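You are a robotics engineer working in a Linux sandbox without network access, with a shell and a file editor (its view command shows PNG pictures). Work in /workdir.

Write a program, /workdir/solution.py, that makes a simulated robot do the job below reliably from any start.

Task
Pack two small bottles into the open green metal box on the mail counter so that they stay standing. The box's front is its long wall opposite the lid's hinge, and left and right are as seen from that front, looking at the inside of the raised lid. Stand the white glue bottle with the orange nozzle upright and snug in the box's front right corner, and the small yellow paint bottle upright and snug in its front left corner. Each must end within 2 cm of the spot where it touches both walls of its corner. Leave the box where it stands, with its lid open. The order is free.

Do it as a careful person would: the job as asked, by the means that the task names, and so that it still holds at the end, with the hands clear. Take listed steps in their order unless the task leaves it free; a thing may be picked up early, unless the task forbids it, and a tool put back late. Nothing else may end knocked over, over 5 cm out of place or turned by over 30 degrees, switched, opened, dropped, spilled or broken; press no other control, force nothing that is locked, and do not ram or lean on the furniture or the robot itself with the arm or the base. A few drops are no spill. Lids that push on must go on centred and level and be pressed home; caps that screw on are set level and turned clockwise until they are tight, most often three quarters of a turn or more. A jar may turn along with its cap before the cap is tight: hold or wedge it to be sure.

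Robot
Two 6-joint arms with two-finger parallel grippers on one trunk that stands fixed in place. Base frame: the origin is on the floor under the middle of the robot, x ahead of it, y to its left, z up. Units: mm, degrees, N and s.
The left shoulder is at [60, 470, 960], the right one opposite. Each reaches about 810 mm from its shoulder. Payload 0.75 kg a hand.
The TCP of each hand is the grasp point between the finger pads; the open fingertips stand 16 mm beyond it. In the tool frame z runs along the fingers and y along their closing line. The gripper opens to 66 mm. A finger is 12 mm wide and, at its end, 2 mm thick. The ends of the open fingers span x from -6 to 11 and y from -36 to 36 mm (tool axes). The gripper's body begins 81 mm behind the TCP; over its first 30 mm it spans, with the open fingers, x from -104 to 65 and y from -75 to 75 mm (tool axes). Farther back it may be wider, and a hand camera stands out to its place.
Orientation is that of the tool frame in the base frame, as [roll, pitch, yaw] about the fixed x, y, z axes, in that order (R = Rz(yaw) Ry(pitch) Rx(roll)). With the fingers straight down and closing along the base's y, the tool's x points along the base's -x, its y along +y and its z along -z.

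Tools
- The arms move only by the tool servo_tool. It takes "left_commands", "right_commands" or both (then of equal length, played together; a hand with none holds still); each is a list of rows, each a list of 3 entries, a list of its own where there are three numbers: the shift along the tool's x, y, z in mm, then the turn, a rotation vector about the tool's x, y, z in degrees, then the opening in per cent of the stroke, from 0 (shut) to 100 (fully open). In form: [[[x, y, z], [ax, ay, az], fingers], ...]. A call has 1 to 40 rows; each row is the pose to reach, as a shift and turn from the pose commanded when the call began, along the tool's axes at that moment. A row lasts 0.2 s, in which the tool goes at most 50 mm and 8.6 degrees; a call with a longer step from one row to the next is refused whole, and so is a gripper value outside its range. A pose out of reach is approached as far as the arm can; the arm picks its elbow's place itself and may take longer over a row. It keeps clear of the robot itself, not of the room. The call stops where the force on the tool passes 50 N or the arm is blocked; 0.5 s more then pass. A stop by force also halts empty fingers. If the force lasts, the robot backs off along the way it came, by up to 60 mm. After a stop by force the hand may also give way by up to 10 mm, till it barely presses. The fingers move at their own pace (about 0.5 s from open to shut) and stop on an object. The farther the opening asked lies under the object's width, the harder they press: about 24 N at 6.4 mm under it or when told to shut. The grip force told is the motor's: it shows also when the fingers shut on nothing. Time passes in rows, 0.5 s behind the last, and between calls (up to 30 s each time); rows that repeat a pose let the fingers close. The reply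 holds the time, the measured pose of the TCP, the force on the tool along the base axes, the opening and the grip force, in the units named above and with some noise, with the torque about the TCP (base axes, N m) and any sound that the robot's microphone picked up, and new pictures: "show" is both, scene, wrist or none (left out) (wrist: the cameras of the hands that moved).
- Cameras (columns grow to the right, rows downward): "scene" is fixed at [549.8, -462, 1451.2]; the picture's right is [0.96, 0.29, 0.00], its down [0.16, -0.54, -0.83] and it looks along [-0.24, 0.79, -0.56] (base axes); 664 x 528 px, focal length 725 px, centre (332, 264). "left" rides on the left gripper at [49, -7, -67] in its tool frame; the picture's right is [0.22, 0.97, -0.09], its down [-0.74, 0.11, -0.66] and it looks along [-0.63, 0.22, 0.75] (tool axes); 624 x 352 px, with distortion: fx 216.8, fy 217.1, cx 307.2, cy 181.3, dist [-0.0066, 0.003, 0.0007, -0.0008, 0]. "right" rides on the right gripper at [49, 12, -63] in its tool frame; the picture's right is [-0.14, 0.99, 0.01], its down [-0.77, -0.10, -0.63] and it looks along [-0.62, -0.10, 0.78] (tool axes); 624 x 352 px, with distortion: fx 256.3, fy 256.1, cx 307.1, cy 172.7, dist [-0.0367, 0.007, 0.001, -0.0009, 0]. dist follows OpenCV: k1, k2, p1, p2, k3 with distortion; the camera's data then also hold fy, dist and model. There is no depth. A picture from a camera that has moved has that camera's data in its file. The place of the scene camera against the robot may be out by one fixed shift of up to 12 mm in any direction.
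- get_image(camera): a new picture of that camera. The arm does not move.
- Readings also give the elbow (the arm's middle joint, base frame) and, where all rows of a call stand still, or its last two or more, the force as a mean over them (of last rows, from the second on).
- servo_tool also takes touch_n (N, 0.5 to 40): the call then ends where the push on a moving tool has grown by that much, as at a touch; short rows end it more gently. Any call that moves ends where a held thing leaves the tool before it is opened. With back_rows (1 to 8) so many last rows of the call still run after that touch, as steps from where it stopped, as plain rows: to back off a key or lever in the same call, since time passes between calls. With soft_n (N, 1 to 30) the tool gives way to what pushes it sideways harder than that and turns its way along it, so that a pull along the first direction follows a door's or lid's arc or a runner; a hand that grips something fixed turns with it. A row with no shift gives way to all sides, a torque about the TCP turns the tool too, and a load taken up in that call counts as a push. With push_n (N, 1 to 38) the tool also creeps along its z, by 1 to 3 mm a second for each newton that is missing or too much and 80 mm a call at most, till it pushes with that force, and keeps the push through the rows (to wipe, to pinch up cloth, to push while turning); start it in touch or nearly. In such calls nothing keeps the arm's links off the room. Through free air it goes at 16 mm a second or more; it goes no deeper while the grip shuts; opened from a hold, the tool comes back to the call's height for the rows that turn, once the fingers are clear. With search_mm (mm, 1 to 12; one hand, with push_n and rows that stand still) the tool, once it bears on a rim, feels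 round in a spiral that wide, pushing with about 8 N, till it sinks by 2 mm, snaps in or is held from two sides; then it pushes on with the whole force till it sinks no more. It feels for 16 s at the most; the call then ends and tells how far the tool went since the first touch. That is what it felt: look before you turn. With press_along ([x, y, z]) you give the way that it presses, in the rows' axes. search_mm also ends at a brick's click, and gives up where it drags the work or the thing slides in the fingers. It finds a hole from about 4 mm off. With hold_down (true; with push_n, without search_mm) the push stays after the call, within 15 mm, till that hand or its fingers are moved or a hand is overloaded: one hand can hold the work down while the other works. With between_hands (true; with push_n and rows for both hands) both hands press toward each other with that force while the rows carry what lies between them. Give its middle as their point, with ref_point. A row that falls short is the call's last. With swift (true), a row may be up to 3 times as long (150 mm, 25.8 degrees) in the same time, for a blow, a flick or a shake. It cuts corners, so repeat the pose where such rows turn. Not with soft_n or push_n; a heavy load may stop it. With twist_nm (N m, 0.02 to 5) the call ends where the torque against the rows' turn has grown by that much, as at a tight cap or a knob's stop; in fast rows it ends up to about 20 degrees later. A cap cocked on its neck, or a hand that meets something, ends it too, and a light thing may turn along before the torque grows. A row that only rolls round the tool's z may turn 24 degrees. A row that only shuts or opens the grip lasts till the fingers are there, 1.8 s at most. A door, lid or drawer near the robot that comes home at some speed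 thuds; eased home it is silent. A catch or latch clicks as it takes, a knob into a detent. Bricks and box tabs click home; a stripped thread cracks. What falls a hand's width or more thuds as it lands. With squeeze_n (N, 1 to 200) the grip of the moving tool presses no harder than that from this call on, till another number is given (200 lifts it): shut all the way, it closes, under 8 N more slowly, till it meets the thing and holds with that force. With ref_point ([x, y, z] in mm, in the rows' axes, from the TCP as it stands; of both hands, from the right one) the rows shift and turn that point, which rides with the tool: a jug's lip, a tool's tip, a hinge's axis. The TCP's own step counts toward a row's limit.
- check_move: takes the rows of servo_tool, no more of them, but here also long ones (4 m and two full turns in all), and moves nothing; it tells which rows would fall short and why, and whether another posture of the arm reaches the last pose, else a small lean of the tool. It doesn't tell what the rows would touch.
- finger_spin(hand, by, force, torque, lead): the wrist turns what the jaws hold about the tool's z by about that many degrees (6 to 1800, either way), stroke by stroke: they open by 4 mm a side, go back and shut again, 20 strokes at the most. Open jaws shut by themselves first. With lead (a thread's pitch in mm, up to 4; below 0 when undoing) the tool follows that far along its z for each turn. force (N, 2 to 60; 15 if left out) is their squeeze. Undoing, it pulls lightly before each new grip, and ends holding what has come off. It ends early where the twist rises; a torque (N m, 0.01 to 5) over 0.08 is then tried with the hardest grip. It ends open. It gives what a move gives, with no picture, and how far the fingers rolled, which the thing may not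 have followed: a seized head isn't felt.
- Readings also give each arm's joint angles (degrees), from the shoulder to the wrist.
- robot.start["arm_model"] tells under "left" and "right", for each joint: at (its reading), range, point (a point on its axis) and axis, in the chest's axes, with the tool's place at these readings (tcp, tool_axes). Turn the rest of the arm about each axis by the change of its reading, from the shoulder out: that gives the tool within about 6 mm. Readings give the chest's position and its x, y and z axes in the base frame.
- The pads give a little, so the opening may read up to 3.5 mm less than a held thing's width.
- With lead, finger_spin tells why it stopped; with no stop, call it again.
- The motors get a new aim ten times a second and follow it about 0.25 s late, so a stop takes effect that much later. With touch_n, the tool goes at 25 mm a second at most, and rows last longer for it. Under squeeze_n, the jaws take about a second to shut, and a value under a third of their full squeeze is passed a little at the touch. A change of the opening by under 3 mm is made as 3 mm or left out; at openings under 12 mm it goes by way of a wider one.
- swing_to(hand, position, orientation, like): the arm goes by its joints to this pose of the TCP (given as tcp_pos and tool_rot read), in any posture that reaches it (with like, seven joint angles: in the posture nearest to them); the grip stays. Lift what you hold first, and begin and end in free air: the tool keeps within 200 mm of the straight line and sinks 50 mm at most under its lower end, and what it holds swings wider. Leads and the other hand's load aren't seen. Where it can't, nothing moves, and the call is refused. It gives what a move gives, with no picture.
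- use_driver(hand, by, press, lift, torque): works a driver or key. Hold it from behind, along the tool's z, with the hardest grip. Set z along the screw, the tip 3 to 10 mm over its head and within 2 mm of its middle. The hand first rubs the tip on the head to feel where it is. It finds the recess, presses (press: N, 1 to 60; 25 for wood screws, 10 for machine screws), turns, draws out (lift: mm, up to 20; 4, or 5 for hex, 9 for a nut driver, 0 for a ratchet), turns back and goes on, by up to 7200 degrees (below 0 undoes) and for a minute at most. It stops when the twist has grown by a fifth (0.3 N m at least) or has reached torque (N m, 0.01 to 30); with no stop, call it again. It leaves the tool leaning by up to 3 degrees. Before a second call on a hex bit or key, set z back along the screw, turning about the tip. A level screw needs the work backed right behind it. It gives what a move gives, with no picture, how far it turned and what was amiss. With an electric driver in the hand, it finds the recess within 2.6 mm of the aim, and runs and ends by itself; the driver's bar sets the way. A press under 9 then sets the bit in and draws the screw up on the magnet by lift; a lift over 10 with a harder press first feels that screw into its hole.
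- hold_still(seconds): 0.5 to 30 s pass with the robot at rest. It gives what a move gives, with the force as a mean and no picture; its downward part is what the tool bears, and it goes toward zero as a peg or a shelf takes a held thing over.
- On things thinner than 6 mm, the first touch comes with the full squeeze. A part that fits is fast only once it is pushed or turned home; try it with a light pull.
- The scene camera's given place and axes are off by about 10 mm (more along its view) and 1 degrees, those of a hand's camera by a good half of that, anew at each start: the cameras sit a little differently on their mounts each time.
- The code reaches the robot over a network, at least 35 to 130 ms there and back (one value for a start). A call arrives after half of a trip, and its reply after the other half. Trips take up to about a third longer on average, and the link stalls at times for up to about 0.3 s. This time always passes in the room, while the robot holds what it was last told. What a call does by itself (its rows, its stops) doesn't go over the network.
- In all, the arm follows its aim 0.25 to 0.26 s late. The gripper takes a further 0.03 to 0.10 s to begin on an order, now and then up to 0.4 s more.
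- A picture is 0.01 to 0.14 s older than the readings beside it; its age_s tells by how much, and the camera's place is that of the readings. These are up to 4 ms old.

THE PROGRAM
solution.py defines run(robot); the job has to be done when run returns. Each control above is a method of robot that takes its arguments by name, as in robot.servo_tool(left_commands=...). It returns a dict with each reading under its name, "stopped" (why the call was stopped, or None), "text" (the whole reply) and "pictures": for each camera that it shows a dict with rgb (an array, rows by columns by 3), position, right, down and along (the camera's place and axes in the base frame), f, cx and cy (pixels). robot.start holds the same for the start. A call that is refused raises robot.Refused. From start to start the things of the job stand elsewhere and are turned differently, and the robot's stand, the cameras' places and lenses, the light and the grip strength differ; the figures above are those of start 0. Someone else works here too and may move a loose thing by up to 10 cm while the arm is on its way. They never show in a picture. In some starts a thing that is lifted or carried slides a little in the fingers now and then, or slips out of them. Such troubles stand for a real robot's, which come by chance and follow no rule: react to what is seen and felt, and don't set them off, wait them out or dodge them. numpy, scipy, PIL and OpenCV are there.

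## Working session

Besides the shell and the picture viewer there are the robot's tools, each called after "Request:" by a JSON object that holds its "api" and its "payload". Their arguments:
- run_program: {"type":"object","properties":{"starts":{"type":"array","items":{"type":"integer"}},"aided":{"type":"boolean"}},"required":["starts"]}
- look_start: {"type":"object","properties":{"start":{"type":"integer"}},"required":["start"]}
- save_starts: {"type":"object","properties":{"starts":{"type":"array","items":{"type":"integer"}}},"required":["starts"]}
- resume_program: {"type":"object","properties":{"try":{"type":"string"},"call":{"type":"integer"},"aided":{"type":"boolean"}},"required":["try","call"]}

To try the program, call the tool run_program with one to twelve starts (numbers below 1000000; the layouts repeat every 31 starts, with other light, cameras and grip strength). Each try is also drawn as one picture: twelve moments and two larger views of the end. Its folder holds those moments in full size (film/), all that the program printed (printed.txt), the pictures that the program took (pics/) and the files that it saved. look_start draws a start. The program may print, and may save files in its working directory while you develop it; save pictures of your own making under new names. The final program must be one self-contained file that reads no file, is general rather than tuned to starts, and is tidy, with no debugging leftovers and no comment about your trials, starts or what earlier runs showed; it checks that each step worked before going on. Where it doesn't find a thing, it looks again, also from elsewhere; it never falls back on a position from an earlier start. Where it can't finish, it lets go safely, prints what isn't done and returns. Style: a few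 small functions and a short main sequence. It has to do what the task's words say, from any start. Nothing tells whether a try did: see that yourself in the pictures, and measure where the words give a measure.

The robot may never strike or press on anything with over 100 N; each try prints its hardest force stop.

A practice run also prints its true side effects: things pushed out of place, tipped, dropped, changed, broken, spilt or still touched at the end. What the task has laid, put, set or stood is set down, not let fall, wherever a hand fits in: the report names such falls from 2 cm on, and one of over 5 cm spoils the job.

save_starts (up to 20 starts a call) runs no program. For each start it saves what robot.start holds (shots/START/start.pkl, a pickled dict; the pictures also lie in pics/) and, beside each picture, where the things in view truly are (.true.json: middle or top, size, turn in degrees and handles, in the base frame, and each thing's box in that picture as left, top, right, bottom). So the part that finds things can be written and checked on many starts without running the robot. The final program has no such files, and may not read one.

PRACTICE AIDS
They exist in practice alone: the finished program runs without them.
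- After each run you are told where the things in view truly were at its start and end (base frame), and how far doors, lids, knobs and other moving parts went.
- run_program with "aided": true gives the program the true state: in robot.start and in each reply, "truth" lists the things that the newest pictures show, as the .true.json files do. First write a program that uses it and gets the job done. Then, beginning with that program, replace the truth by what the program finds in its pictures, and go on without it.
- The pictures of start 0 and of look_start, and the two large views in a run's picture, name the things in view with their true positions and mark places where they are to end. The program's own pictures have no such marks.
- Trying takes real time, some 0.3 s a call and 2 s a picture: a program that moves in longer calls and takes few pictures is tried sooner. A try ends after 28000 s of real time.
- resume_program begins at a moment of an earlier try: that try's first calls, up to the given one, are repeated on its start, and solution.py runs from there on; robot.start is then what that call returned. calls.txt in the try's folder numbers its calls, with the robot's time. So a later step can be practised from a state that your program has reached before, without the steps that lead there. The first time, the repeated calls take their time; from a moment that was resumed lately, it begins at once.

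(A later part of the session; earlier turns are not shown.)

```bash
cd /workdir && ls && cat build.sh && wc -l parts/*.py && cat parts/a_geom.py parts/b_vision.py
```

```text
__pycache__
build.sh
dev
old
parts
pics
runs
shots
solution.py
start0
#!/bin/bash
# build.sh [dev]
cd /workdir; cat parts/*.py > solution.py
for f in "$@"; do cat dev/$f.py >> solution.py; done
python3 -m py_compile solution.py && wc -l solution.py
  148 parts/a_geom.py
  274 parts/b_vision.py
  144 parts/c_arm.py
  205 parts/d_plan.py
  332 parts/e_main.py
 1103 total
"""Stand the paint and the glue bottle in the front corners of the open green box.

Lengths are in mm, angles in degrees, and poses are 4 x 4 matrices in the base frame.
The box's frame lies under its middle, with x toward the hinge and y to the left.
A bottle's frame lies in the middle of its base, with z along its axis.
"""
from contextlib import suppress
from dataclasses import dataclass, field
from itertools import product

import cv2
import numpy as np
from numpy.linalg import inv, norm
from scipy.ndimage import gaussian_filter, map_coordinates
from scipy.spatial.transform import Rotation

X, Y, Z = np.eye(3)


class Mishap(Exception):
    """A step did not work out."""


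class Impasse(Mishap):
    """As things are seen now, there is no step to take."""


# ---------------------------------------------------------------- geometry

def shift(offset):
    offset = np.asarray(offset, float)
    pose = np.tile(np.eye(4), offset.shape[:-1] + (1, 1))
    pose[..., :3, 3] = offset
    return pose


def turn(axis, angle=1.0):
    vectors = np.multiply.outer(angle, axis)
    pose = shift(0 * vectors)
    rotations = Rotation.from_rotvec(vectors.reshape(-1, 3), degrees=True)
    pose[..., :3, :3] = rotations.as_matrix().reshape(vectors.shape + (3,))
    return pose


def place(pose):
    return pose[..., :3, 3]


def rotation_vector(pose):
    return Rotation.from_matrix(pose[..., :3, :3]).as_rotvec(degrees=True)


def apply(pose, points):
    return points @ np.swapaxes(pose[..., :3, :3], -1, -2) + place(pose)[..., None, :]


def unit(vectors):
    return vectors / (norm(vectors, axis=-1, keepdims=True) + 1e-9)


def grid(*axes):
    return np.array(list(product(*axes)), float)


def lean(pose):
    return np.degrees(np.arccos(np.clip(pose[..., 2, 2], -1, 1)))


RING = turn(Z, np.arange(0, 360, 15.0))[:, :3, 0]


# ---------------------------------------------------------------- the box and the bottles

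HALF_DEPTH, HALF_WIDTH, RIM, WALL, FLOOR = 85.0, 120.0, 70.0, 2.5, 2.5
LID_THICKNESS, LID_HALF_WIDTH, LID_LENGTH = 6.5, 121.5, 172.5
LID = shift([HALF_DEPTH + 4, 0, RIM + 3]) @ turn(Y, 15)
UPRIGHT = 14.0      # a free bottle that seems to lean by less than this stands on its base


@dataclass(eq=False)
class Bottle:
    name: str
    side: int       # +1 goes to the left corner, -1 to the right one
    colour: str     # the colour that tells it apart
    mark: float     # the height at which that colour shows best
    grips: list     # heights at which it can be pinched, the best first
    profile: list   # (height, radius, colour from there up)
    pose: np.ndarray = None
    packed: bool = False
    slipped: bool = False       # it last left the fingers without being set down
    failed: list = field(default_factory=list)      # (arm, hold) of the tries that did not get it up

    def radius(self, height=0.0):
        return np.interp(height, *zip(*[row[:2] for row in self.profile]))

    @property
    def height(self):
        return self.profile[-1][0]

    def contains(self, radius, height):
        return (radius < self.radius(height) - 1) & (height > 0) & (height < self.height)

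    def skin(self):
        return np.concatenate([z * Z + self.radius(z) * RING[::2] for z in np.linspace(5, self.height, 8)])

    def bands(self):
        """The surface in rings of even width: height, radius, normal (outward, upward) and colour of each."""
        corners = [(0, 0, self.profile[0][2]), *self.profile, (self.height, 0, None)]
        rings = []
        for (*low, colour), (*high, _) in zip(corners, corners[1:]):
            rise, widening = unit(np.subtract(high, low))
            count = max(round(norm(np.subtract(high, low)) / 7), 1)
            rings += [(*middle, rise, -widening, colour) for middle in np.linspace(low, high, 2 * count + 1)[1::2]]
        return map(np.array, zip(*rings))


def the_bottles():
    paint = Bottle("paint bottle", side=+1, colour="yellow", mark=70.0, grips=[89.5, 56, 14], profile=[
        (0, 17.5, "yellow"), (17.5, 17.5, "white"), (60.8, 17.5, "yellow"), (69.7, 17.3, "yellow"),
        (81.4, 11.7, "white"), (98, 11.7, "white")])
    glue = Bottle("glue bottle", side=-1, colour="orange", mark=108.0, grips=[108, 66, 16], profile=[
        (0, 26.0, "white"), (85, 26.0, "white"), (100, 11.7, "orange"), (113.8, 11.7, "orange"),
        (118.3, 5.8, "orange"), (140, 2.9, "orange")])
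    return [paint, glue]


def corner_spot(bottle, gap):
    """The bottle's pose in the box's frame when it stands in its corner, that far from both walls."""
    inset = WALL + bottle.radius() + gap
    return shift([inset - HALF_DEPTH, bottle.side * (HALF_WIDTH - inset), FLOOR])


def distance_to_box(box, points):
    """How far points lie from the box's walls and lid."""
    x, y, z = np.moveaxis(apply(inv(box), points), -1, 0)
    across = abs(np.maximum(abs(x) - HALF_DEPTH, abs(y) - HALF_WIDTH) + WALL / 2)
    walls = np.hypot(across, np.maximum(z - RIM + WALL / 2, 0)) - WALL / 2
    lid_size = np.array([LID_THICKNESS, LID_HALF_WIDTH, LID_LENGTH / 2])
    beyond = abs(apply(inv(box @ LID), points) - lid_size * Z) - lid_size
    return np.minimum(walls, norm(np.maximum(beyond, 0), axis=-1))


def distance_to_bottle(bottle, points):
    x, y, z = np.moveaxis(apply(inv(bottle.pose), points), -1, 0)
    along = np.clip(z, 0, bottle.height)
    return np.hypot(np.maximum(np.hypot(x, y) - bottle.radius(along), 0), z - along)


# ---------------------------------------------------------------- vision

def ramp(values, zero, one):
    return np.clip((values - zero) / (one - zero), 0, 1)


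def sample(image, pixels, outside=0.0):
    return map_coordinates(image, [pixels[..., 1], pixels[..., 0]], order=1, cval=outside)


def colour_maps(rgb):
    """How well each pixel fits each colour (0 to 1), once the picture's cast is taken out."""
    red, green, blue = np.moveaxis(np.log(rgb + 8), -1, 0)
    redness, yellowness, light = red - green, green - blue, rgb.mean(axis=-1)
    for reach in (0.3, 0.2, 0.12):
        grey = (np.hypot(redness, yellowness) < reach) & (light > 50) & (rgb.max(axis=-1) < 250)
        if grey.sum() > 500:
            redness -= np.median(redness[grey])
            yellowness -= np.median(yellowness[grey])
    chroma, hue = np.hypot(redness, yellowness), np.degrees(np.arctan2(yellowness, redness))
    return {
        "green": ramp(0.3 * np.minimum(yellowness, 0.35) - redness, 0.05, 0.16)
        * ramp(yellowness, -0.06, 0.04) * ramp(yellowness, 0.8, 0.6),
        "orange": ramp(redness - 0.2 * np.minimum(yellowness, 0.5), 0.33, 0.48) * ramp(yellowness, -0.15, -0.05),
        "yellow": ramp(yellowness, 0.35, 0.6) * ramp(hue, 65, 73) * ramp(hue, 110, 100),
        "wood": ramp(chroma, 0.15, 0.28) * ramp(hue, 15, 25) * ramp(hue, 92, 84),
        "white": ramp(chroma, 0.48, 0.25) * ramp(light, 45, 80),
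        "dark": np.maximum(ramp(light, 100, 60) * ramp(chroma, 0.45, 0.25), ramp(light, 40, 25)),
    }


class View:
    """A picture with its camera's lens and pose, its colours and its edges."""

    def __init__(self, picture):
        self.lens = picture
        self.pose = shift(picture["position"])
        axes = np.transpose([picture["right"], picture["down"], picture["along"]])
        self.pose[:3, :3] = Rotation.from_matrix(axes).as_matrix()
        rgb = cv2.GaussianBlur(np.float32(picture["rgb"]), (0, 0), 0.7)
        down, right = np.gradient(rgb, axis=(0, 1))
        self.colours = colour_maps(rgb)
        self.slope = 2 * np.sqrt((right**2 + down**2).sum(axis=-1))
        self.grain = gaussian_filter(((right + 1j * down)**2).sum(axis=-1), 1.0)    # twice an edge's angle
        self.clear = np.ones_like(self.slope)

    def pixels(self, points):
        """Where points of the camera's frame show in the picture."""
        lens = self.lens
        k1, k2, p1, p2, _ = lens.get("dist", np.zeros(5))
        x, y = np.moveaxis(points[..., :2] / np.maximum(points[..., 2:], 1), -1, 0)
        square = np.minimum(x * x + y * y, 3)
        scale = 1 + k1 * square + k2 * square**2
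        u = x * scale + 2 * p1 * x * y + p2 * (square + 2 * x * x)
        v = y * scale + 2 * p2 * x * y + p1 * (square + 2 * y * y)
        return np.stack([lens["f"] * u + lens["cx"], lens.get("fy", lens["f"]) * v + lens["cy"]], axis=-1)

    def shows(self, colour, points, unseen=0.0):
        return sample(self.colours[colour], self.pixels(apply(inv(self.pose), points)), unseen)

    def outline(self, corners):
        """Points round a convex part (camera frame), and their outward normals in the picture."""
        flat = corners[:, :2] / np.maximum(corners[:, 2:], 1)
        hull = corners[cv2.convexHull(np.float32(flat), returnPoints=False)[:, 0]]
        hull = np.r_[hull, hull[:1]]
        run = np.r_[0, np.cumsum(norm(np.diff(hull, axis=0), axis=1))]
        at = np.linspace(0, run[-1], int(np.clip(run[-1] / 2, 40, 200)), endpoint=False)
        points, ahead = (np.transpose([np.interp(at + step, run, axis) for axis in hull.T]) for step in (0, 0.01))
        along = unit(self.pixels(ahead) - self.pixels(points))
        return points, np.c_[along[:, 1], -along[:, 0]]

    def cover(self, model, pose):
        """Take no edges from where this model shows."""
        for corners, _ in model:
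            points, _ = self.outline(apply(inv(self.pose) @ pose, corners))
            cv2.fillPoly(self.clear, [np.int32(self.pixels(points))], 0)


# A model is a list of convex parts: (corners, colour).
BOX_MODEL = [
    (grid([-HALF_DEPTH, HALF_DEPTH], [-HALF_WIDTH, HALF_WIDTH], [0, RIM]), "green"),
    (apply(LID, grid([0, LID_THICKNESS], [-LID_HALF_WIDTH, LID_HALF_WIDTH], [0, LID_LENGTH])), "green")]


def fingers_model(gap, length):
    tip = np.array([(-1, 0, 15.3), (-1, 2, 15.3), (8.6, 0, 16), (8.6, 2, 16)])
    flare = np.array([(-0.333, 0.084, -1), (-0.333, 0.084, -1), (0.229, 0.148, -1), (0.229, 0.348, -1)])
    finger = np.r_[tip, tip + length * flare] + gap / 2 * Y
    return [(finger * [1, side, 1], "dark") for side in (-1, 1)]


def bottle_model(bottle):
    return [(np.r_[low[1] * RING + low[0] * Z, high[1] * RING + high[0] * Z], low[2])
            for low, high in zip(bottle.profile, bottle.profile[1:])]


def match_edges(view, model, pose, reach, hidden):
    """Pair the model's outline points with the nearby pixels at which their colour ends."""
    to_camera, found = inv(view.pose) @ pose, []
    steps = np.arange(-reach - 3, reach + 4)
    for corners, colour in model:
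        points, normals = view.outline(apply(to_camera, corners))
        lines = view.pixels(points)[:, None] + steps[:, None] * normals[:, None]
        fits, slope, grain, clear = (sample(image, lines)
                                     for image in (view.colours[colour], view.slope, view.grain, view.clear))
        ends = (fits[:, :-6] + fits[:, 1:-5] - fits[:, 5:-1] - fits[:, 6:]) / 2 * clear[:, :-6] * clear[:, 6:]
        askew = abs(np.angle(grain * (normals @ [[1], [-1j]])**2, deg=True)) / 2
        sharp = ramp(askew, 21, 13) * np.sqrt(slope) * (1 - 0.3 * abs(steps) / reach)
        score = ramp(ends, 0.3, 0.6) * sharp[:, 3:-3]
        row, best = np.arange(len(points)), score.argmax(axis=1) + 3
        before, peak, after = (slope[row, best + step] for step in (-1, 0, 1))
        fine = np.clip((after - before) / np.maximum(4 * peak - 2 * before - 2 * after, 1e-3), -1, 1)
        keep = score.max(axis=1) > 1.5
        if hidden:
            keep &= ~hidden(view, apply(view.pose, points), pose)
        found.append(np.c_[apply(inv(to_camera), points), lines[row, best] + fine[:, None] * normals, normals][keep])
    return np.split(np.concatenate(found), [3, 5], axis=1)


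def fit(views, model, pose_for, spread, reaches, hidden=None, start=0.0):
    """Lay a model on the edges in the views, looking for them within fewer and fewer pixels.

    pose_for(values) gives the model's pose, and spread how far from zero each value is likely to be.
    Returns the fit's merit (about how many edge points agree) and the best values.
    """
    def misses(scaled):
        pose = pose_for(scaled * spread)
        return np.concatenate([((view.pixels(apply(inv(view.pose) @ pose, points)) - pixels) * normals).sum(axis=1)
                               for view, (points, pixels, normals) in zip(views, matches)])

    scaled, each = start + np.zeros(len(spread)), np.eye(len(spread))
    for reach in reaches:
        matches = [match_edges(view, model, pose_for(scaled * spread), reach, hidden) for view in views]
        for width in reach * np.array([0.6, 0.35, 0.2]):
            miss = misses(scaled)
            slopes = np.array([misses(scaled + 1e-3 * step) - miss for step in each]) / 1e-3
            weighted = slopes * 0.2 / (1 + (miss / width)**2)**2
            scaled -= np.linalg.solve(weighted @ slopes.T + each, weighted @ miss + scaled)
    return (abs(misses(scaled)) < 1.2).sum() - scaled @ scaled, scaled * spread


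def refine(views, model, guess, spread, reaches, hidden=None):
    """Fit the model by shifting it and turning it about its middle; returns the merit and the pose."""
    middle = apply(guess, np.concatenate([corners for corners, _ in model])).mean(axis=0)

    def pose_for(values):
        return shift(middle + values[:3]) @ turn(values[3:]) @ shift(-middle) @ guess

    merit, values = fit(views, model, pose_for, spread, reaches, hidden)
    return merit, pose_for(values)


def best_of(results, enough):
    """Of (merit, thing) pairs, the best thing; None if its merit is not enough."""
    return max([(enough, None), *results], key=lambda result: result[0])[1]


def distinct_best(poses, scores, apart, count):
    """The best-scoring poses, no two of them alike."""
    marks, chosen = apply(poses, 100 * np.eye(3)), []
    while len(chosen) < count and scores.max(initial=0) > 0:
        chosen.append(scores.argmax())
        scores = scores * (norm(marks - marks[chosen[-1]], axis=-1).max(axis=-1) > apart)
    return poses[chosen]


def box_guesses(view, height):
    """Poses of the box, over all that the arms can reach, that cover the most green in the view."""
    face = grid(np.linspace(-1, 1, 5), np.linspace(-1, 1, 7), [0]) * [HALF_DEPTH - 4, HALF_WIDTH - 4, 0]
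    surface = np.r_[face + 4 * Z, face + (RIM - 4) * Z, apply(LID, face[:, ::-1] + LID_LENGTH / 2 * Z)]
    places = grid(np.arange(330, 820, 12), np.arange(-450, 600, 12), [height])
    places = places[view.shows("green", places[:, None] + surface[::4]).mean(axis=1) > 0.2]
    poses = (shift(places)[:, None] @ turn(Z, np.arange(-30, 31, 5.0))).reshape(-1, 4, 4)
    points = apply(poses, surface)
    cover = (view.shows("green", points, unseen=0.5) - 0.45) / norm(points - place(view.pose), axis=-1)**2
    return distinct_best(poses, cover.sum(axis=1), apart=22, count=16)


def find_box(view, guesses, spread, enough=70):
    return best_of((refine([view], BOX_MODEL, guess, spread, (16, 12, 8, 5, 3, 3)) for guess in guesses), enough)


def find_tool(view, tool, gap):
    """The tool's pose as its open fingers show it in the hand's own view; or None."""
    guesses = tool @ shift(grid([-10, -5, 0, 5, 10], [-7, 0, 7], [-4, 4]))
    return best_of((refine([view], fingers_model(gap, 36), guess, [8, 8, 8, 0.4, 0.4, 0.4], (14, 8, 5, 3, 3))
                    for guess in guesses), enough=36)


def behind_box(view, box, points):
    """Which points the box's walls or lid hide from the camera."""
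    hidden = np.zeros(points.shape[:-1], bool)
    sheets = [(LID, LID_HALF_WIDTH, LID_LENGTH)]
    for angle, out, half in ((0, HALF_DEPTH, HALF_WIDTH), (90, HALF_WIDTH, HALF_DEPTH)):
        sheets += [(turn(Z, angle) @ shift(side * out * X), half, RIM) for side in (-1, 1)]
    for sheet, half, height in sheets:
        eye, there = place(inv(box @ sheet) @ view.pose), apply(inv(box @ sheet), points)
        crossing = there + (eye - there) * there[..., :1] / (there[..., :1] - eye[0] + 1e-9)
        hidden |= ((there[..., 0] * eye[0] < 0) & (abs(crossing[..., 1]) < half)
                   & (crossing[..., 2] > 0) & (crossing[..., 2] < height))
    return hidden


def likeness(view, box, bottle, poses):
    """How much the view looks as if the bottle had each pose: up to about 1, and 0 where it can't tell."""
    heights, radii, facing_out, facing_up, colours = bottle.bands()
    middles, axis = apply(poses, np.outer(heights, Z)), poses[:, None, :3, 2]
    sight = unit(place(view.pose) - middles)
    side, steepness = unit(np.cross(axis, sight)), (axis * sight).sum(axis=-1)
    front, flatness = np.cross(side, axis), np.sqrt(1 - steepness**2)
    area = radii * np.maximum(facing_out * flatness + facing_up * steepness, 0)
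    for way in (15, 40):    # seen from below, the body hides the top
        area *= ~bottle.contains(radii + way * flatness, heights + way * steepness)
    on = np.array([middles + radii[:, None] * (u * side + v * front) for u, v in ((-0.7, 0.7), (0, 1), (0.7, 0.7))])
    off = np.array([middles + u * (1.1 * bottle.radius(heights)[:, None] + 3) * side for u in (-1, 1)])
    score = 0
    for colour, weight in ((bottle.colour, 1.1), ("white", 0.7)):
        which = colours == colour
        points = on[:, :, which]
        fits, beside = view.shows(colour, points), view.shows(colour, off[:, :, which]).mean(axis=0)
        seen = ~behind_box(view, box, points) * np.maximum(1 - view.shows("dark", points, unseen=1), fits)
        gain = (seen * (fits * (1 - 0.6 * beside) - 0.4)).mean(axis=0)
        score += weight * (gain * area[:, which]).sum(axis=1) / radii[which].sum()
    return score


def find_bottle(views, box, bottle, poses, spread, enough):
    """The bottle's pose, fitted from its last one and the likeliest of those given; None if it isn't seen."""
    def score(candidates):
        return sum(likeness(view, box, bottle, candidates) for view in views)

    def hidden(view, points, pose):
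        sight = points + unit(place(view.pose) - points) * np.array([4, 10, 20, 35])[:, None, None]
        x, y, z = np.moveaxis(apply(inv(pose), sight), -1, 0)
        return bottle.contains(np.hypot(x, y), z).any(axis=0) | behind_box(view, box, points - 3 * Z)

    def fitted(guess):
        scale = max(view.lens["f"] / norm(place(guess) - place(view.pose)) for view in views)
        reaches = [max(2, round(scale * length)) for length in (6, 4, 3, 2, 1.5)]
        merit, pose = refine(views, bottle_model(bottle), guess, spread, reaches, hidden)
        return score(pose[None])[0] + merit / 200 - 0.2 * (lean(pose) > UPRIGHT), pose

    scores = np.concatenate([score(some) for some in np.array_split(poses, len(poses) // 2000 + 1)])
    guesses = [guess for kind in (lean(poses) <= UPRIGHT, lean(poses) > UPRIGHT)
               for guess in distinct_best(poses, scores * kind, apart=12, count=4)]
    return best_of(map(fitted, guesses + [bottle.pose] * (bottle.pose is not None)), enough)


def poses_on_counter(views, box, bottle):
    """Poses, standing, lying or leaning on the box, that put the bottle's colour where it shows."""
    marks = apply(box, grid(np.arange(-130, 200, 5), np.arange(-560, 260, 5), [1]))
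    heights, poses = np.linspace(bottle.radius(), bottle.height, 12), []
    for angle in (0, 25, 40, 55, 70, 90):
        rise = bottle.mark * np.cos(np.radians(angle)) + bottle.radius() * np.sin(np.radians(angle))
        patches = marks[:, None] + rise * Z + 0.9 * bottle.radius(bottle.mark) * RING[::3]
        points = marks[sum(view.shows(bottle.colour, patches).mean(axis=1) for view in views) > 0.3] + rise * Z
        turns = turn(Z, np.arange(0, 360, 12.0 if angle else 360)) @ turn(Y, angle) @ shift(-bottle.mark * Z)
        some = (shift(points)[:, None] @ turns).reshape(-1, 4, 4)
        room = (distance_to_box(box, apply(some, np.outer(heights, Z))) - bottle.radius(heights)).min(axis=1)
        poses.append(some[(room > -12) & ((room < 6) | (angle in (0, 90)))])
    return np.concatenate(poses)


def poses_near(bottle):
    steps = np.arange(-24, 25, 4)
    return shift(grid(steps, steps, steps[3:-3])) @ bottle.pose


def poses_in_fingers(bottle, pads):
    """Poses to which a held bottle may have slid or swung."""
    slides = shift(grid(np.arange(-15, 22, 3), [0], np.arange(-15, 22, 3)))
    return pads @ (slides[:, None] @ turn(Y, np.arange(-90, 91, 10.0))).reshape(-1, 4, 4) @ inv(pads) @ bottle.pose
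```

```bash
cd /workdir && cat parts/c_arm.py parts/d_plan.py
```

```text
# ---------------------------------------------------------------- arms

SHOULDER = {"left": np.array([60.0, 470, 960]), "right": np.array([60.0, -470, 960])}
UPPER_ARM, FOREARM, HAND_LENGTH, LONGEST_SPAN = 305.9, 300.0, 199.7, 593.0
STROKE = 66.0
PLAY = np.array([0.08, 1.0, 0.45, 0.0, 0.1, 0.0])   # how far friction lets each joint trail


def wrist_from_shoulder(hand, tool):
    return place(tool) - HAND_LENGTH * tool[..., :3, 2] - SHOULDER[hand]


def joints_for(hand, tool):
    wrist = wrist_from_shoulder(hand, tool)
    span = np.clip(norm(wrist, axis=-1), 100, UPPER_ARM + FOREARM - 1)
    pan = np.degrees(np.arctan2(wrist[..., 1], wrist[..., 0]))
    rise = np.degrees(np.arcsin(unit(wrist)[..., 2])
                      + np.arccos((UPPER_ARM**2 + span**2 - FOREARM**2) / (2 * UPPER_ARM * span)))
    bend = np.degrees(np.arccos((span**2 - UPPER_ARM**2 - FOREARM**2) / (2 * UPPER_ARM * FOREARM)))
    rest = turn(Y, rise - bend) @ turn(Z, -pan) @ tool @ turn(Y, -90)
    twist, pitch, roll = np.degrees([np.arctan2(rest[..., 1, 0], -rest[..., 2, 0]),
                                     np.arccos(np.clip(rest[..., 0, 0], -1, 1)),
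                                     np.arctan2(rest[..., 0, 1], rest[..., 0, 2])])
    return np.stack([pan, -rise, bend, twist, pitch, roll], axis=-1)


def tool_for(hand, joints):
    pose = shift(SHOULDER[hand])
    for axis, length, angle in zip((Z, Y, Y, X, Y, X), (0, UPPER_ARM, FOREARM, 0, HAND_LENGTH, 0), joints.T):
        pose = pose @ turn(axis, angle) @ shift(length * X)
    return pose @ turn(Y, 90)


def pointing(heading, tilt):
    """The tool's turn with the fingers tilted from straight down toward that heading."""
    return turn(Z, heading) @ turn(Y, 180 - np.asarray(tilt))


def heading_to(hand, point):
    x, y, _ = point - SHOULDER[hand]
    return np.degrees(np.arctan2(y, x))


def line(hand, start, end, pace):
    """Tool poses along a straight line, easing in and out, at most pace apart."""
    first, last = joints_for(hand, start), joints_for(hand, end)
    angle = max(norm(last - first), norm(rotation_vector(inv(start) @ end)))
    count = int(1.6 * max(norm(place(end) - place(start)) / pace, angle / 6)) + 2
    share = (1 - np.cos(np.linspace(0, np.pi, count + 1)[1:, None])) / 2
    path = tool_for(hand, first + share * (last - first))
    path[:, :3, 3] = place(start) + share * (place(end) - place(start))
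    return path


class Arm:
    def __init__(self, robot, hand):
        self.robot, self.hand, self.reply = robot, hand, robot.start
        self.opening = STROKE
        self.lag = np.zeros(6)      # commanded less read joint angles
        self.offset = np.zeros(6)   # true less read joint angles
        self.mount = None           # where the camera truly sits on the tool
        self.hold = None            # the tool's pose in the frame of the bottle that it holds

    def read(self, name):
        return self.reply[f"{self.hand}_{name}"]

    def joints(self):
        roll, pitch, yaw = self.read("tool_rot")
        return joints_for(self.hand, shift(self.read("tcp_pos")) @ turn(Z, yaw) @ turn(Y, pitch) @ turn(X, roll))

    def pose(self):
        return tool_for(self.hand, self.joints() + self.offset)

    def holds(self):
        return self.opening == 0 and self.read("finger_gap") > 3

    def order(self, control, aim, **arguments):
        """Call one of the robot's controls, and keep track of how far the joints trail their aim."""
        try:
            self.reply = control(**arguments)
        except self.robot.Refused as refusal:
            raise Mishap(refusal) from refusal
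        self.lag = aim - self.joints()
        if self.reply["stopped"]:
            self.lag = np.zeros(6)
            raise Mishap(self.reply["stopped"])

    def swing(self, goal):
        """Go to a pose in free air by the joints, ending in the usual posture."""
        aim = joints_for(self.hand, goal) - self.offset
        tool = tool_for(self.hand, aim)
        self.order(self.robot.swing_to, aim, hand=self.hand, position=place(tool).tolist(),
                   orientation=Rotation.from_matrix(tool[:3, :3]).as_euler("xyz", degrees=True).tolist(),
                   like=list(self.robot.start[f"{self.hand}_joint angles"]))

    def command(self, aims):
        """Play rows of joint angles."""
        steps = inv(tool_for(self.hand, self.joints() + self.lag)) @ tool_for(self.hand, aims)
        rows = [[place(step).tolist(), rotation_vector(step).tolist(), 100 * self.opening / STROKE]
                for step in steps]
        self.order(self.robot.servo_tool, aims[-1], **{f"{self.hand}_commands": rows})

    def follow(self, path):
        """Go through tool poses, leading each joint by its play."""
        for first in range(0, len(path), 40):
            aims, before, lead = [], self.joints(), self.lag
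            for wanted in joints_for(self.hand, path[first:first + 40]) - self.offset:
                lead = np.clip(lead + 15 * (wanted - before), -PLAY, PLAY)
                aims.append(wanted + lead)
                before = wanted
            self.command(np.array(aims))

    def step(self, goal, pace):
        """Go straight to the goal, making up for what the joints have sagged; returns the miss."""
        self.lag = np.clip(self.lag, -PLAY, PLAY)
        self.follow(line(self.hand, self.pose(), goal, pace))
        return norm(place(self.pose()) - place(goal))

    def move(self, goal, pace=12.0, within=2.0):
        """Step to the goal and correct the miss; one that stays large means that something is in the way."""
        for allowed in (25, 9, 7):
            miss = self.step(goal, pace)
            if miss > max(allowed, within):
                raise Mishap(f"the {self.hand} hand does not get where it should")
            if miss < within:
                break

    def lower(self):
        """Go down bit by bit till what the hand holds is borne."""
        start, sunk = self.pose(), 0
        for depth in range(6, 240, 6):
            self.follow(shift(np.outer([3 - depth, -depth], Z)) @ start)
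            before, sunk = sunk, (place(start) - place(self.pose()))[2]
            if not self.holds() or (sunk - before < 2 and (before > 2 or depth > 12)):
                break

    def set_fingers(self, opening):
        """Take the strain off the joints, then open or shut."""
        with suppress(Mishap):
            self.command(self.joints()[None])
        self.opening = min(opening, STROKE)
        self.command(np.tile(self.joints() + self.lag, (4, 1)))


# ---------------------------------------------------------------- planning

PAD = np.array([5.0, 0.0, 8.0])     # the middle of the finger pads in the tool's frame
SPINS = turn(Z, np.arange(-180.0, 180.0, 7.5))
STAND_OFF, CLOSE_UP = 80.0, 30.0    # how far before a grip the hand stops to look
WALL_GAP = 4.0
LEAST_ROOM = -6.0   # the spheres are larger than the hand, so as a last resort they may overlap a thing


def hand_spheres(opening):
    """Spheres (x, y, z, radius) that cover the hand, in the tool's frame."""
    finger = [(1, 2, 14, 2), (8, 2, 14, 2), (11, 4, 0, 4), (-2, 4, 0, 4), (15, 8, -18, 7),
              (-5, 8, -18, 7), (20, 12, -40, 10), (-9, 12, -40, 10), (12, 18, -62, 18)]
    spheres = [(x, side * (opening / 2 + y), z, r) for x, y, z, r in finger for side in (-1, 1)]
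    spheres += [(x, y, -98, 25) for x in (-15, 15) for y in (-58, -30, 0, 30, 58)]
    spheres += [(54, y, z, 15) for y in (-15, 15) for z in (-72, -96)]
    spheres += [(-78, 0, -108, 32), (0, 0, -140, 45), (0, 0, -195, 45)]
    return np.array(spheres, float)


def loaded_spheres(bottle, hold):
    """Spheres that cover the hand and the bottle in it, in the tool's frame."""
    spheres = [(0, 0, z, bottle.radius(z)) for z in np.linspace(bottle.radius(), bottle.height - 12, 6)]
    spheres = np.array(spheres + [(x, y, 6, 7) for x, y, _ in (bottle.radius() - 6) * RING[::2]])
    return np.r_[np.c_[apply(inv(hold), spheres[:, :3]), spheres[:, 3]], hand_spheres(width_at(bottle, hold))]


def clearance(box, bottles, tools, spheres):
    """The room that each sphere has from the counter, box and bottles, for each tool pose."""
    points = apply(tools, spheres[:, :3])
    room = np.minimum(points[..., 2] - place(box)[2], distance_to_box(box, points))
    for bottle in bottles:
        room = np.minimum(room, distance_to_bottle(bottle, points))
    return room - spheres[:, 3]


def strain(arm, tools):
    """How awkward tool poses are for an arm; infinite where they are out of reach or the wrist is straight."""
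    span = norm(wrist_from_shoulder(arm.hand, tools), axis=-1)
    twist, pitch, roll = np.moveaxis((joints_for(arm.hand, tools) - arm.offset)[..., 3:], -1, 0)
    cost = (np.maximum(span - 545, 0) / 14)**2 + (twist / 20)**2 + (roll / 120)**2 \
        + (np.maximum(22 - pitch, 0) / 6)**2
    reached = (span < LONGEST_SPAN) & (abs(twist) < 100) & (pitch > 8) & (pitch < 118) & (abs(roll) < 165)
    return np.where(reached, cost, np.inf)


def hold_at(height, tilt):
    """A hold: the tool's pose in the bottle's frame, here pinching at that height, tilted against the axis."""
    return shift(height * Z) @ pointing(0, tilt) @ shift(-PAD)


def width_at(bottle, hold):
    return 2 * bottle.radius(place(hold @ shift(PAD))[2])


def opening_for(bottle, hold):
    return min(width_at(bottle, hold) + (14 if lean(bottle.pose) > UPRIGHT else 24), STROKE)


def has_room(bottle, hold):
    """Whether the open hand and its camera keep off the bottle itself."""
    spheres = hand_spheres(opening_for(bottle, hold))
    return (distance_to_bottle(bottle, apply(bottle.pose @ hold, spheres[:, :3])) > spheres[:, 3]).all()


def grasp_costs(job, arm, bottle, pose, hold, stand_off):
    """For each spin of the hold round the bottle, how awkward and tight the way in is."""
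    tools = pose @ SPINS @ hold
    cost = np.full(tools.shape[:-2], np.inf)
    near = norm(wrist_from_shoulder(arm.hand, tools), axis=-1) < LONGEST_SPAN
    cost[near] = (strain(arm, tools[near]) + np.minimum(strain(arm, tools[near] @ shift(-stand_off * Z)), 60)) / 2
    reached = np.isfinite(cost)
    way_in = tools[reached][:, None] @ shift(np.outer(np.arange(0, stand_off + 1, 13), -Z))
    room = clearance(job.box, job.others(bottle), way_in, hand_spheres(opening_for(bottle, hold))).min(axis=(1, 2))
    cost[reached] += np.where(room > LEAST_ROOM, (np.maximum(12 - room, 0) / 5)**2 - 15 * np.minimum(room, 0), np.inf)
    return cost


def best_grasp(job, bottle, pose, hold, stay=True):
    """The best tool pose that has the hold on the bottle in that pose; stay favours the hand's present turn.

    Where that gains reach or room, the hold may be tilted a little and, if still to be taken, less deep.
    """
    held = job.arm.holds()
    pivot, stand_off = (np.zeros(3), 0) if held else (place(hold @ shift(PAD)), STAND_OFF)
    leans, backs = grid(np.arange(-8, 9, 2), [0] if held else [0, 2, 4]).T
    holds = shift(pivot) @ turn(hold[:3, 1], leans) @ shift(-pivot) @ hold @ shift(np.outer(backs, -Z))
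    tools = (pose @ SPINS @ holds[:, None]).reshape(-1, 4, 4)
    cost = np.concatenate([grasp_costs(job, job.arm, bottle, pose, each, stand_off) + price
                           for each, price in zip(holds, 1.5 * abs(leans) + 4 * backs)])
    cost += 0.5 * stay * norm(rotation_vector(inv(job.arm.pose()) @ tools), axis=-1)
    if not np.isfinite(cost.min()):
        raise Mishap(f"there is no room or reach for the hand at the {bottle.name}")
    return tools[cost.argmin()]


def approach_start(job, bottle, grasp):
    """Where the way to a grasp begins: under its line if there is room, for the camera sees more from there."""
    offsets = grid([30, 20, 10, 0, -25], [0, -25, 25], [-STAND_OFF])
    ways = grasp @ shift(np.linspace(offsets, -CLOSE_UP * Z, 6))
    room = clearance(job.box, job.others(bottle), ways, hand_spheres(job.arm.opening)).min(axis=(0, 2))
    usable = np.isfinite(strain(job.arm, ways[0])) & (room > LEAST_ROOM)
    if not usable.any():
        raise Mishap(f"there is no way in to the {bottle.name}")
    return ways[0, usable][(np.minimum(room, 25) - abs(offsets[:, 1]) / 2)[usable].argmax()]


def entry_for(bottle, spot):
    """Where a bottle comes down on its way to a spot: in the box, that is well clear of the walls."""
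    room = np.array([HALF_DEPTH, HALF_WIDTH, np.inf]) - WALL - bottle.radius() - 18
    inside = (abs(place(spot)) < room + 20).all(axis=-1, keepdims=True)
    return shift(inside * (np.clip(place(spot), -room, room) - place(spot))) @ spot


def vacant(job, bottle, spots, gap):
    """Whether the other bottle leaves that gap at the spots and at the ways down to them."""
    skin = apply(job.box @ [spots, entry_for(bottle, spots)], bottle.skin())
    return np.all([distance_to_bottle(other, skin).min(axis=(0, -1)) > gap for other in job.others(bottle)], axis=0)


def resting_spots(job, bottle, views):
    """Free spots, in the box and on the bare counter beside it, where a bottle can wait for a new grip.

    A bottle that has fallen over may also be laid down there, turned another way.
    """
    front, side, _ = abs(place(corner_spot(bottle, 14)))
    spots = shift(np.r_[grid([-front, 0], np.linspace(-side, 40, 5), [FLOOR]),
                        grid([-front, -20, 15], -HALF_WIDTH - np.arange(55, 300, 30), [0])])
    if lean(bottle.pose) > UPRIGHT:
        lying = shift(bottle.radius() * Z) @ SPINS[::6] @ turn(Y, 90) @ shift(-bottle.height / 2 * Z)
        spots = np.r_[spots, (spots[place(spots)[:, 0] > -front][::2, None] @ lying).reshape(-1, 4, 4)]
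    skin = apply(job.box @ spots, bottle.skin())
    shadow = skin * [1, 1, 0] + place(job.box) * Z
    bare = np.max([view.shows("wood", shadow) for view in views], axis=0).mean(axis=1) > 0.7
    free = (bare | (abs(place(spots)[:, 1]) < side + 20)) & (distance_to_box(job.box, skin).min(axis=1) > 12)
    return spots[free & vacant(job, bottle, spots, gap=25)]


def hold_cost(arm, bottle, height, tilt):
    """How little a hold is liked: for a poor view, a lesser grip, or because much the same one has failed."""
    wrist = shift(-100 * Z)
    failures = sum(other is arm and norm(place(tried @ wrist) - place(hold_at(height, tilt) @ wrist)) < 25
                   for other, tried in bottle.failed)
    return min(((tilt - 38) / 15)**2, 6) + 2 * bottle.grips.index(height) + failures**2


def plan_transfer(job, bottle, views):
    """The first leg of the easiest way to the corner: the arm, its hold, and spots to go to, the best first."""
    spots = np.r_[[corner_spot(bottle, WALL_GAP)], resting_spots(job, bottle, views)]
    if not vacant(job, bottle, spots[0], gap=6):
        raise Impasse(f"the corner for the {bottle.name} is not free")
    ends = job.box @ spots
    starts = np.r_[[bottle.pose], ends[1:]]
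    holds = product(bottle.grips, np.arange(20, 76 + 0.95 * lean(bottle.pose), 5))
    options = [(arm, *hold) for hold in holds if has_room(bottle, hold_at(*hold)) for arm in job.arms.values()]
    distance = norm(place(starts)[:, None] - place(ends), axis=-1)

    def leg_costs(arm, height, tilt):
        take, put = (grasp_costs(job, arm, bottle, poses[:, None], hold_at(height, tilt), stand_off).min(axis=-1)
                     for poses, stand_off in ((starts, STAND_OFF), (ends, 0)))
        return 8 + take[:, None] + put + distance / 200 + hold_cost(arm, bottle, height, tilt)

    legs = np.array([leg_costs(*option) for option in options])
    onward = np.r_[0, np.full(len(spots) - 1, np.inf)]
    for _ in range(3):
        onward[1:] = (legs.min(axis=0)[1:] + onward).min(axis=1)
    total = legs[:, 0] + onward
    if not np.isfinite(total.min()):
        raise Impasse(f"no grip on the {bottle.name} is in reach")
    best = total.min(axis=1).argmin()
    arm, height, tilt = options[best]
    return arm, hold_at(height, tilt), spots[np.lexsort([distance[0], total[best]])]


def raised(hand, tool, height):
    """The tool's pose raised to that height, and tipped toward the shoulder if the arm is too short for that."""
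    tool = shift(max(height - place(tool)[2], 0) * Z) @ tool
    pivot = place(tool) - 80 * Z
    tools = shift(pivot) @ turn(unit(np.cross(pivot - SHOULDER[hand], Z)), np.arange(40.0)) @ shift(-pivot) @ tool
    return tools[np.maximum(norm(wrist_from_shoulder(hand, tools), axis=-1), LONGEST_SPAN - 15).argmin()]


def route(job, goal, spheres, load=None):
    """The two upper corners of the lowest way up, across and down to the goal that keeps well clear.

    A load is carried low: it needs no more room on the way than it has at the ends.
    """
    hand, start, things = job.arm.hand, job.arm.pose(), (job.box, job.others(load))
    margin = np.minimum(clearance(*things, np.array([start, goal]), spheres).min(axis=0) - 1.5, 20) if load else 40
    for height in min(place(start)[2], place(goal)[2]) + np.arange(0, 400, 5):
        corners = raised(hand, start, height), raised(hand, goal, height)
        if (clearance(*things, line(hand, *corners, pace=8), spheres) > margin).all():
            return corners
    raise Mishap("there is no clear way for the hand")


def viewpoint(arm, target):
    """A tool pose, above all that is on the counter, from which the hand's camera sees a point of it."""
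    slopes = np.arange(25, 66, 2.0)
    distances = 300 / np.cos(np.radians(slopes))
    sights = shift(target) @ pointing(heading_to(arm.hand, target), slopes) @ shift(np.outer(-distances, Z))
    tools = sights @ turn(Y, 20)
    return tools[(strain(arm, tools) + slopes / 10).argmin()]
```

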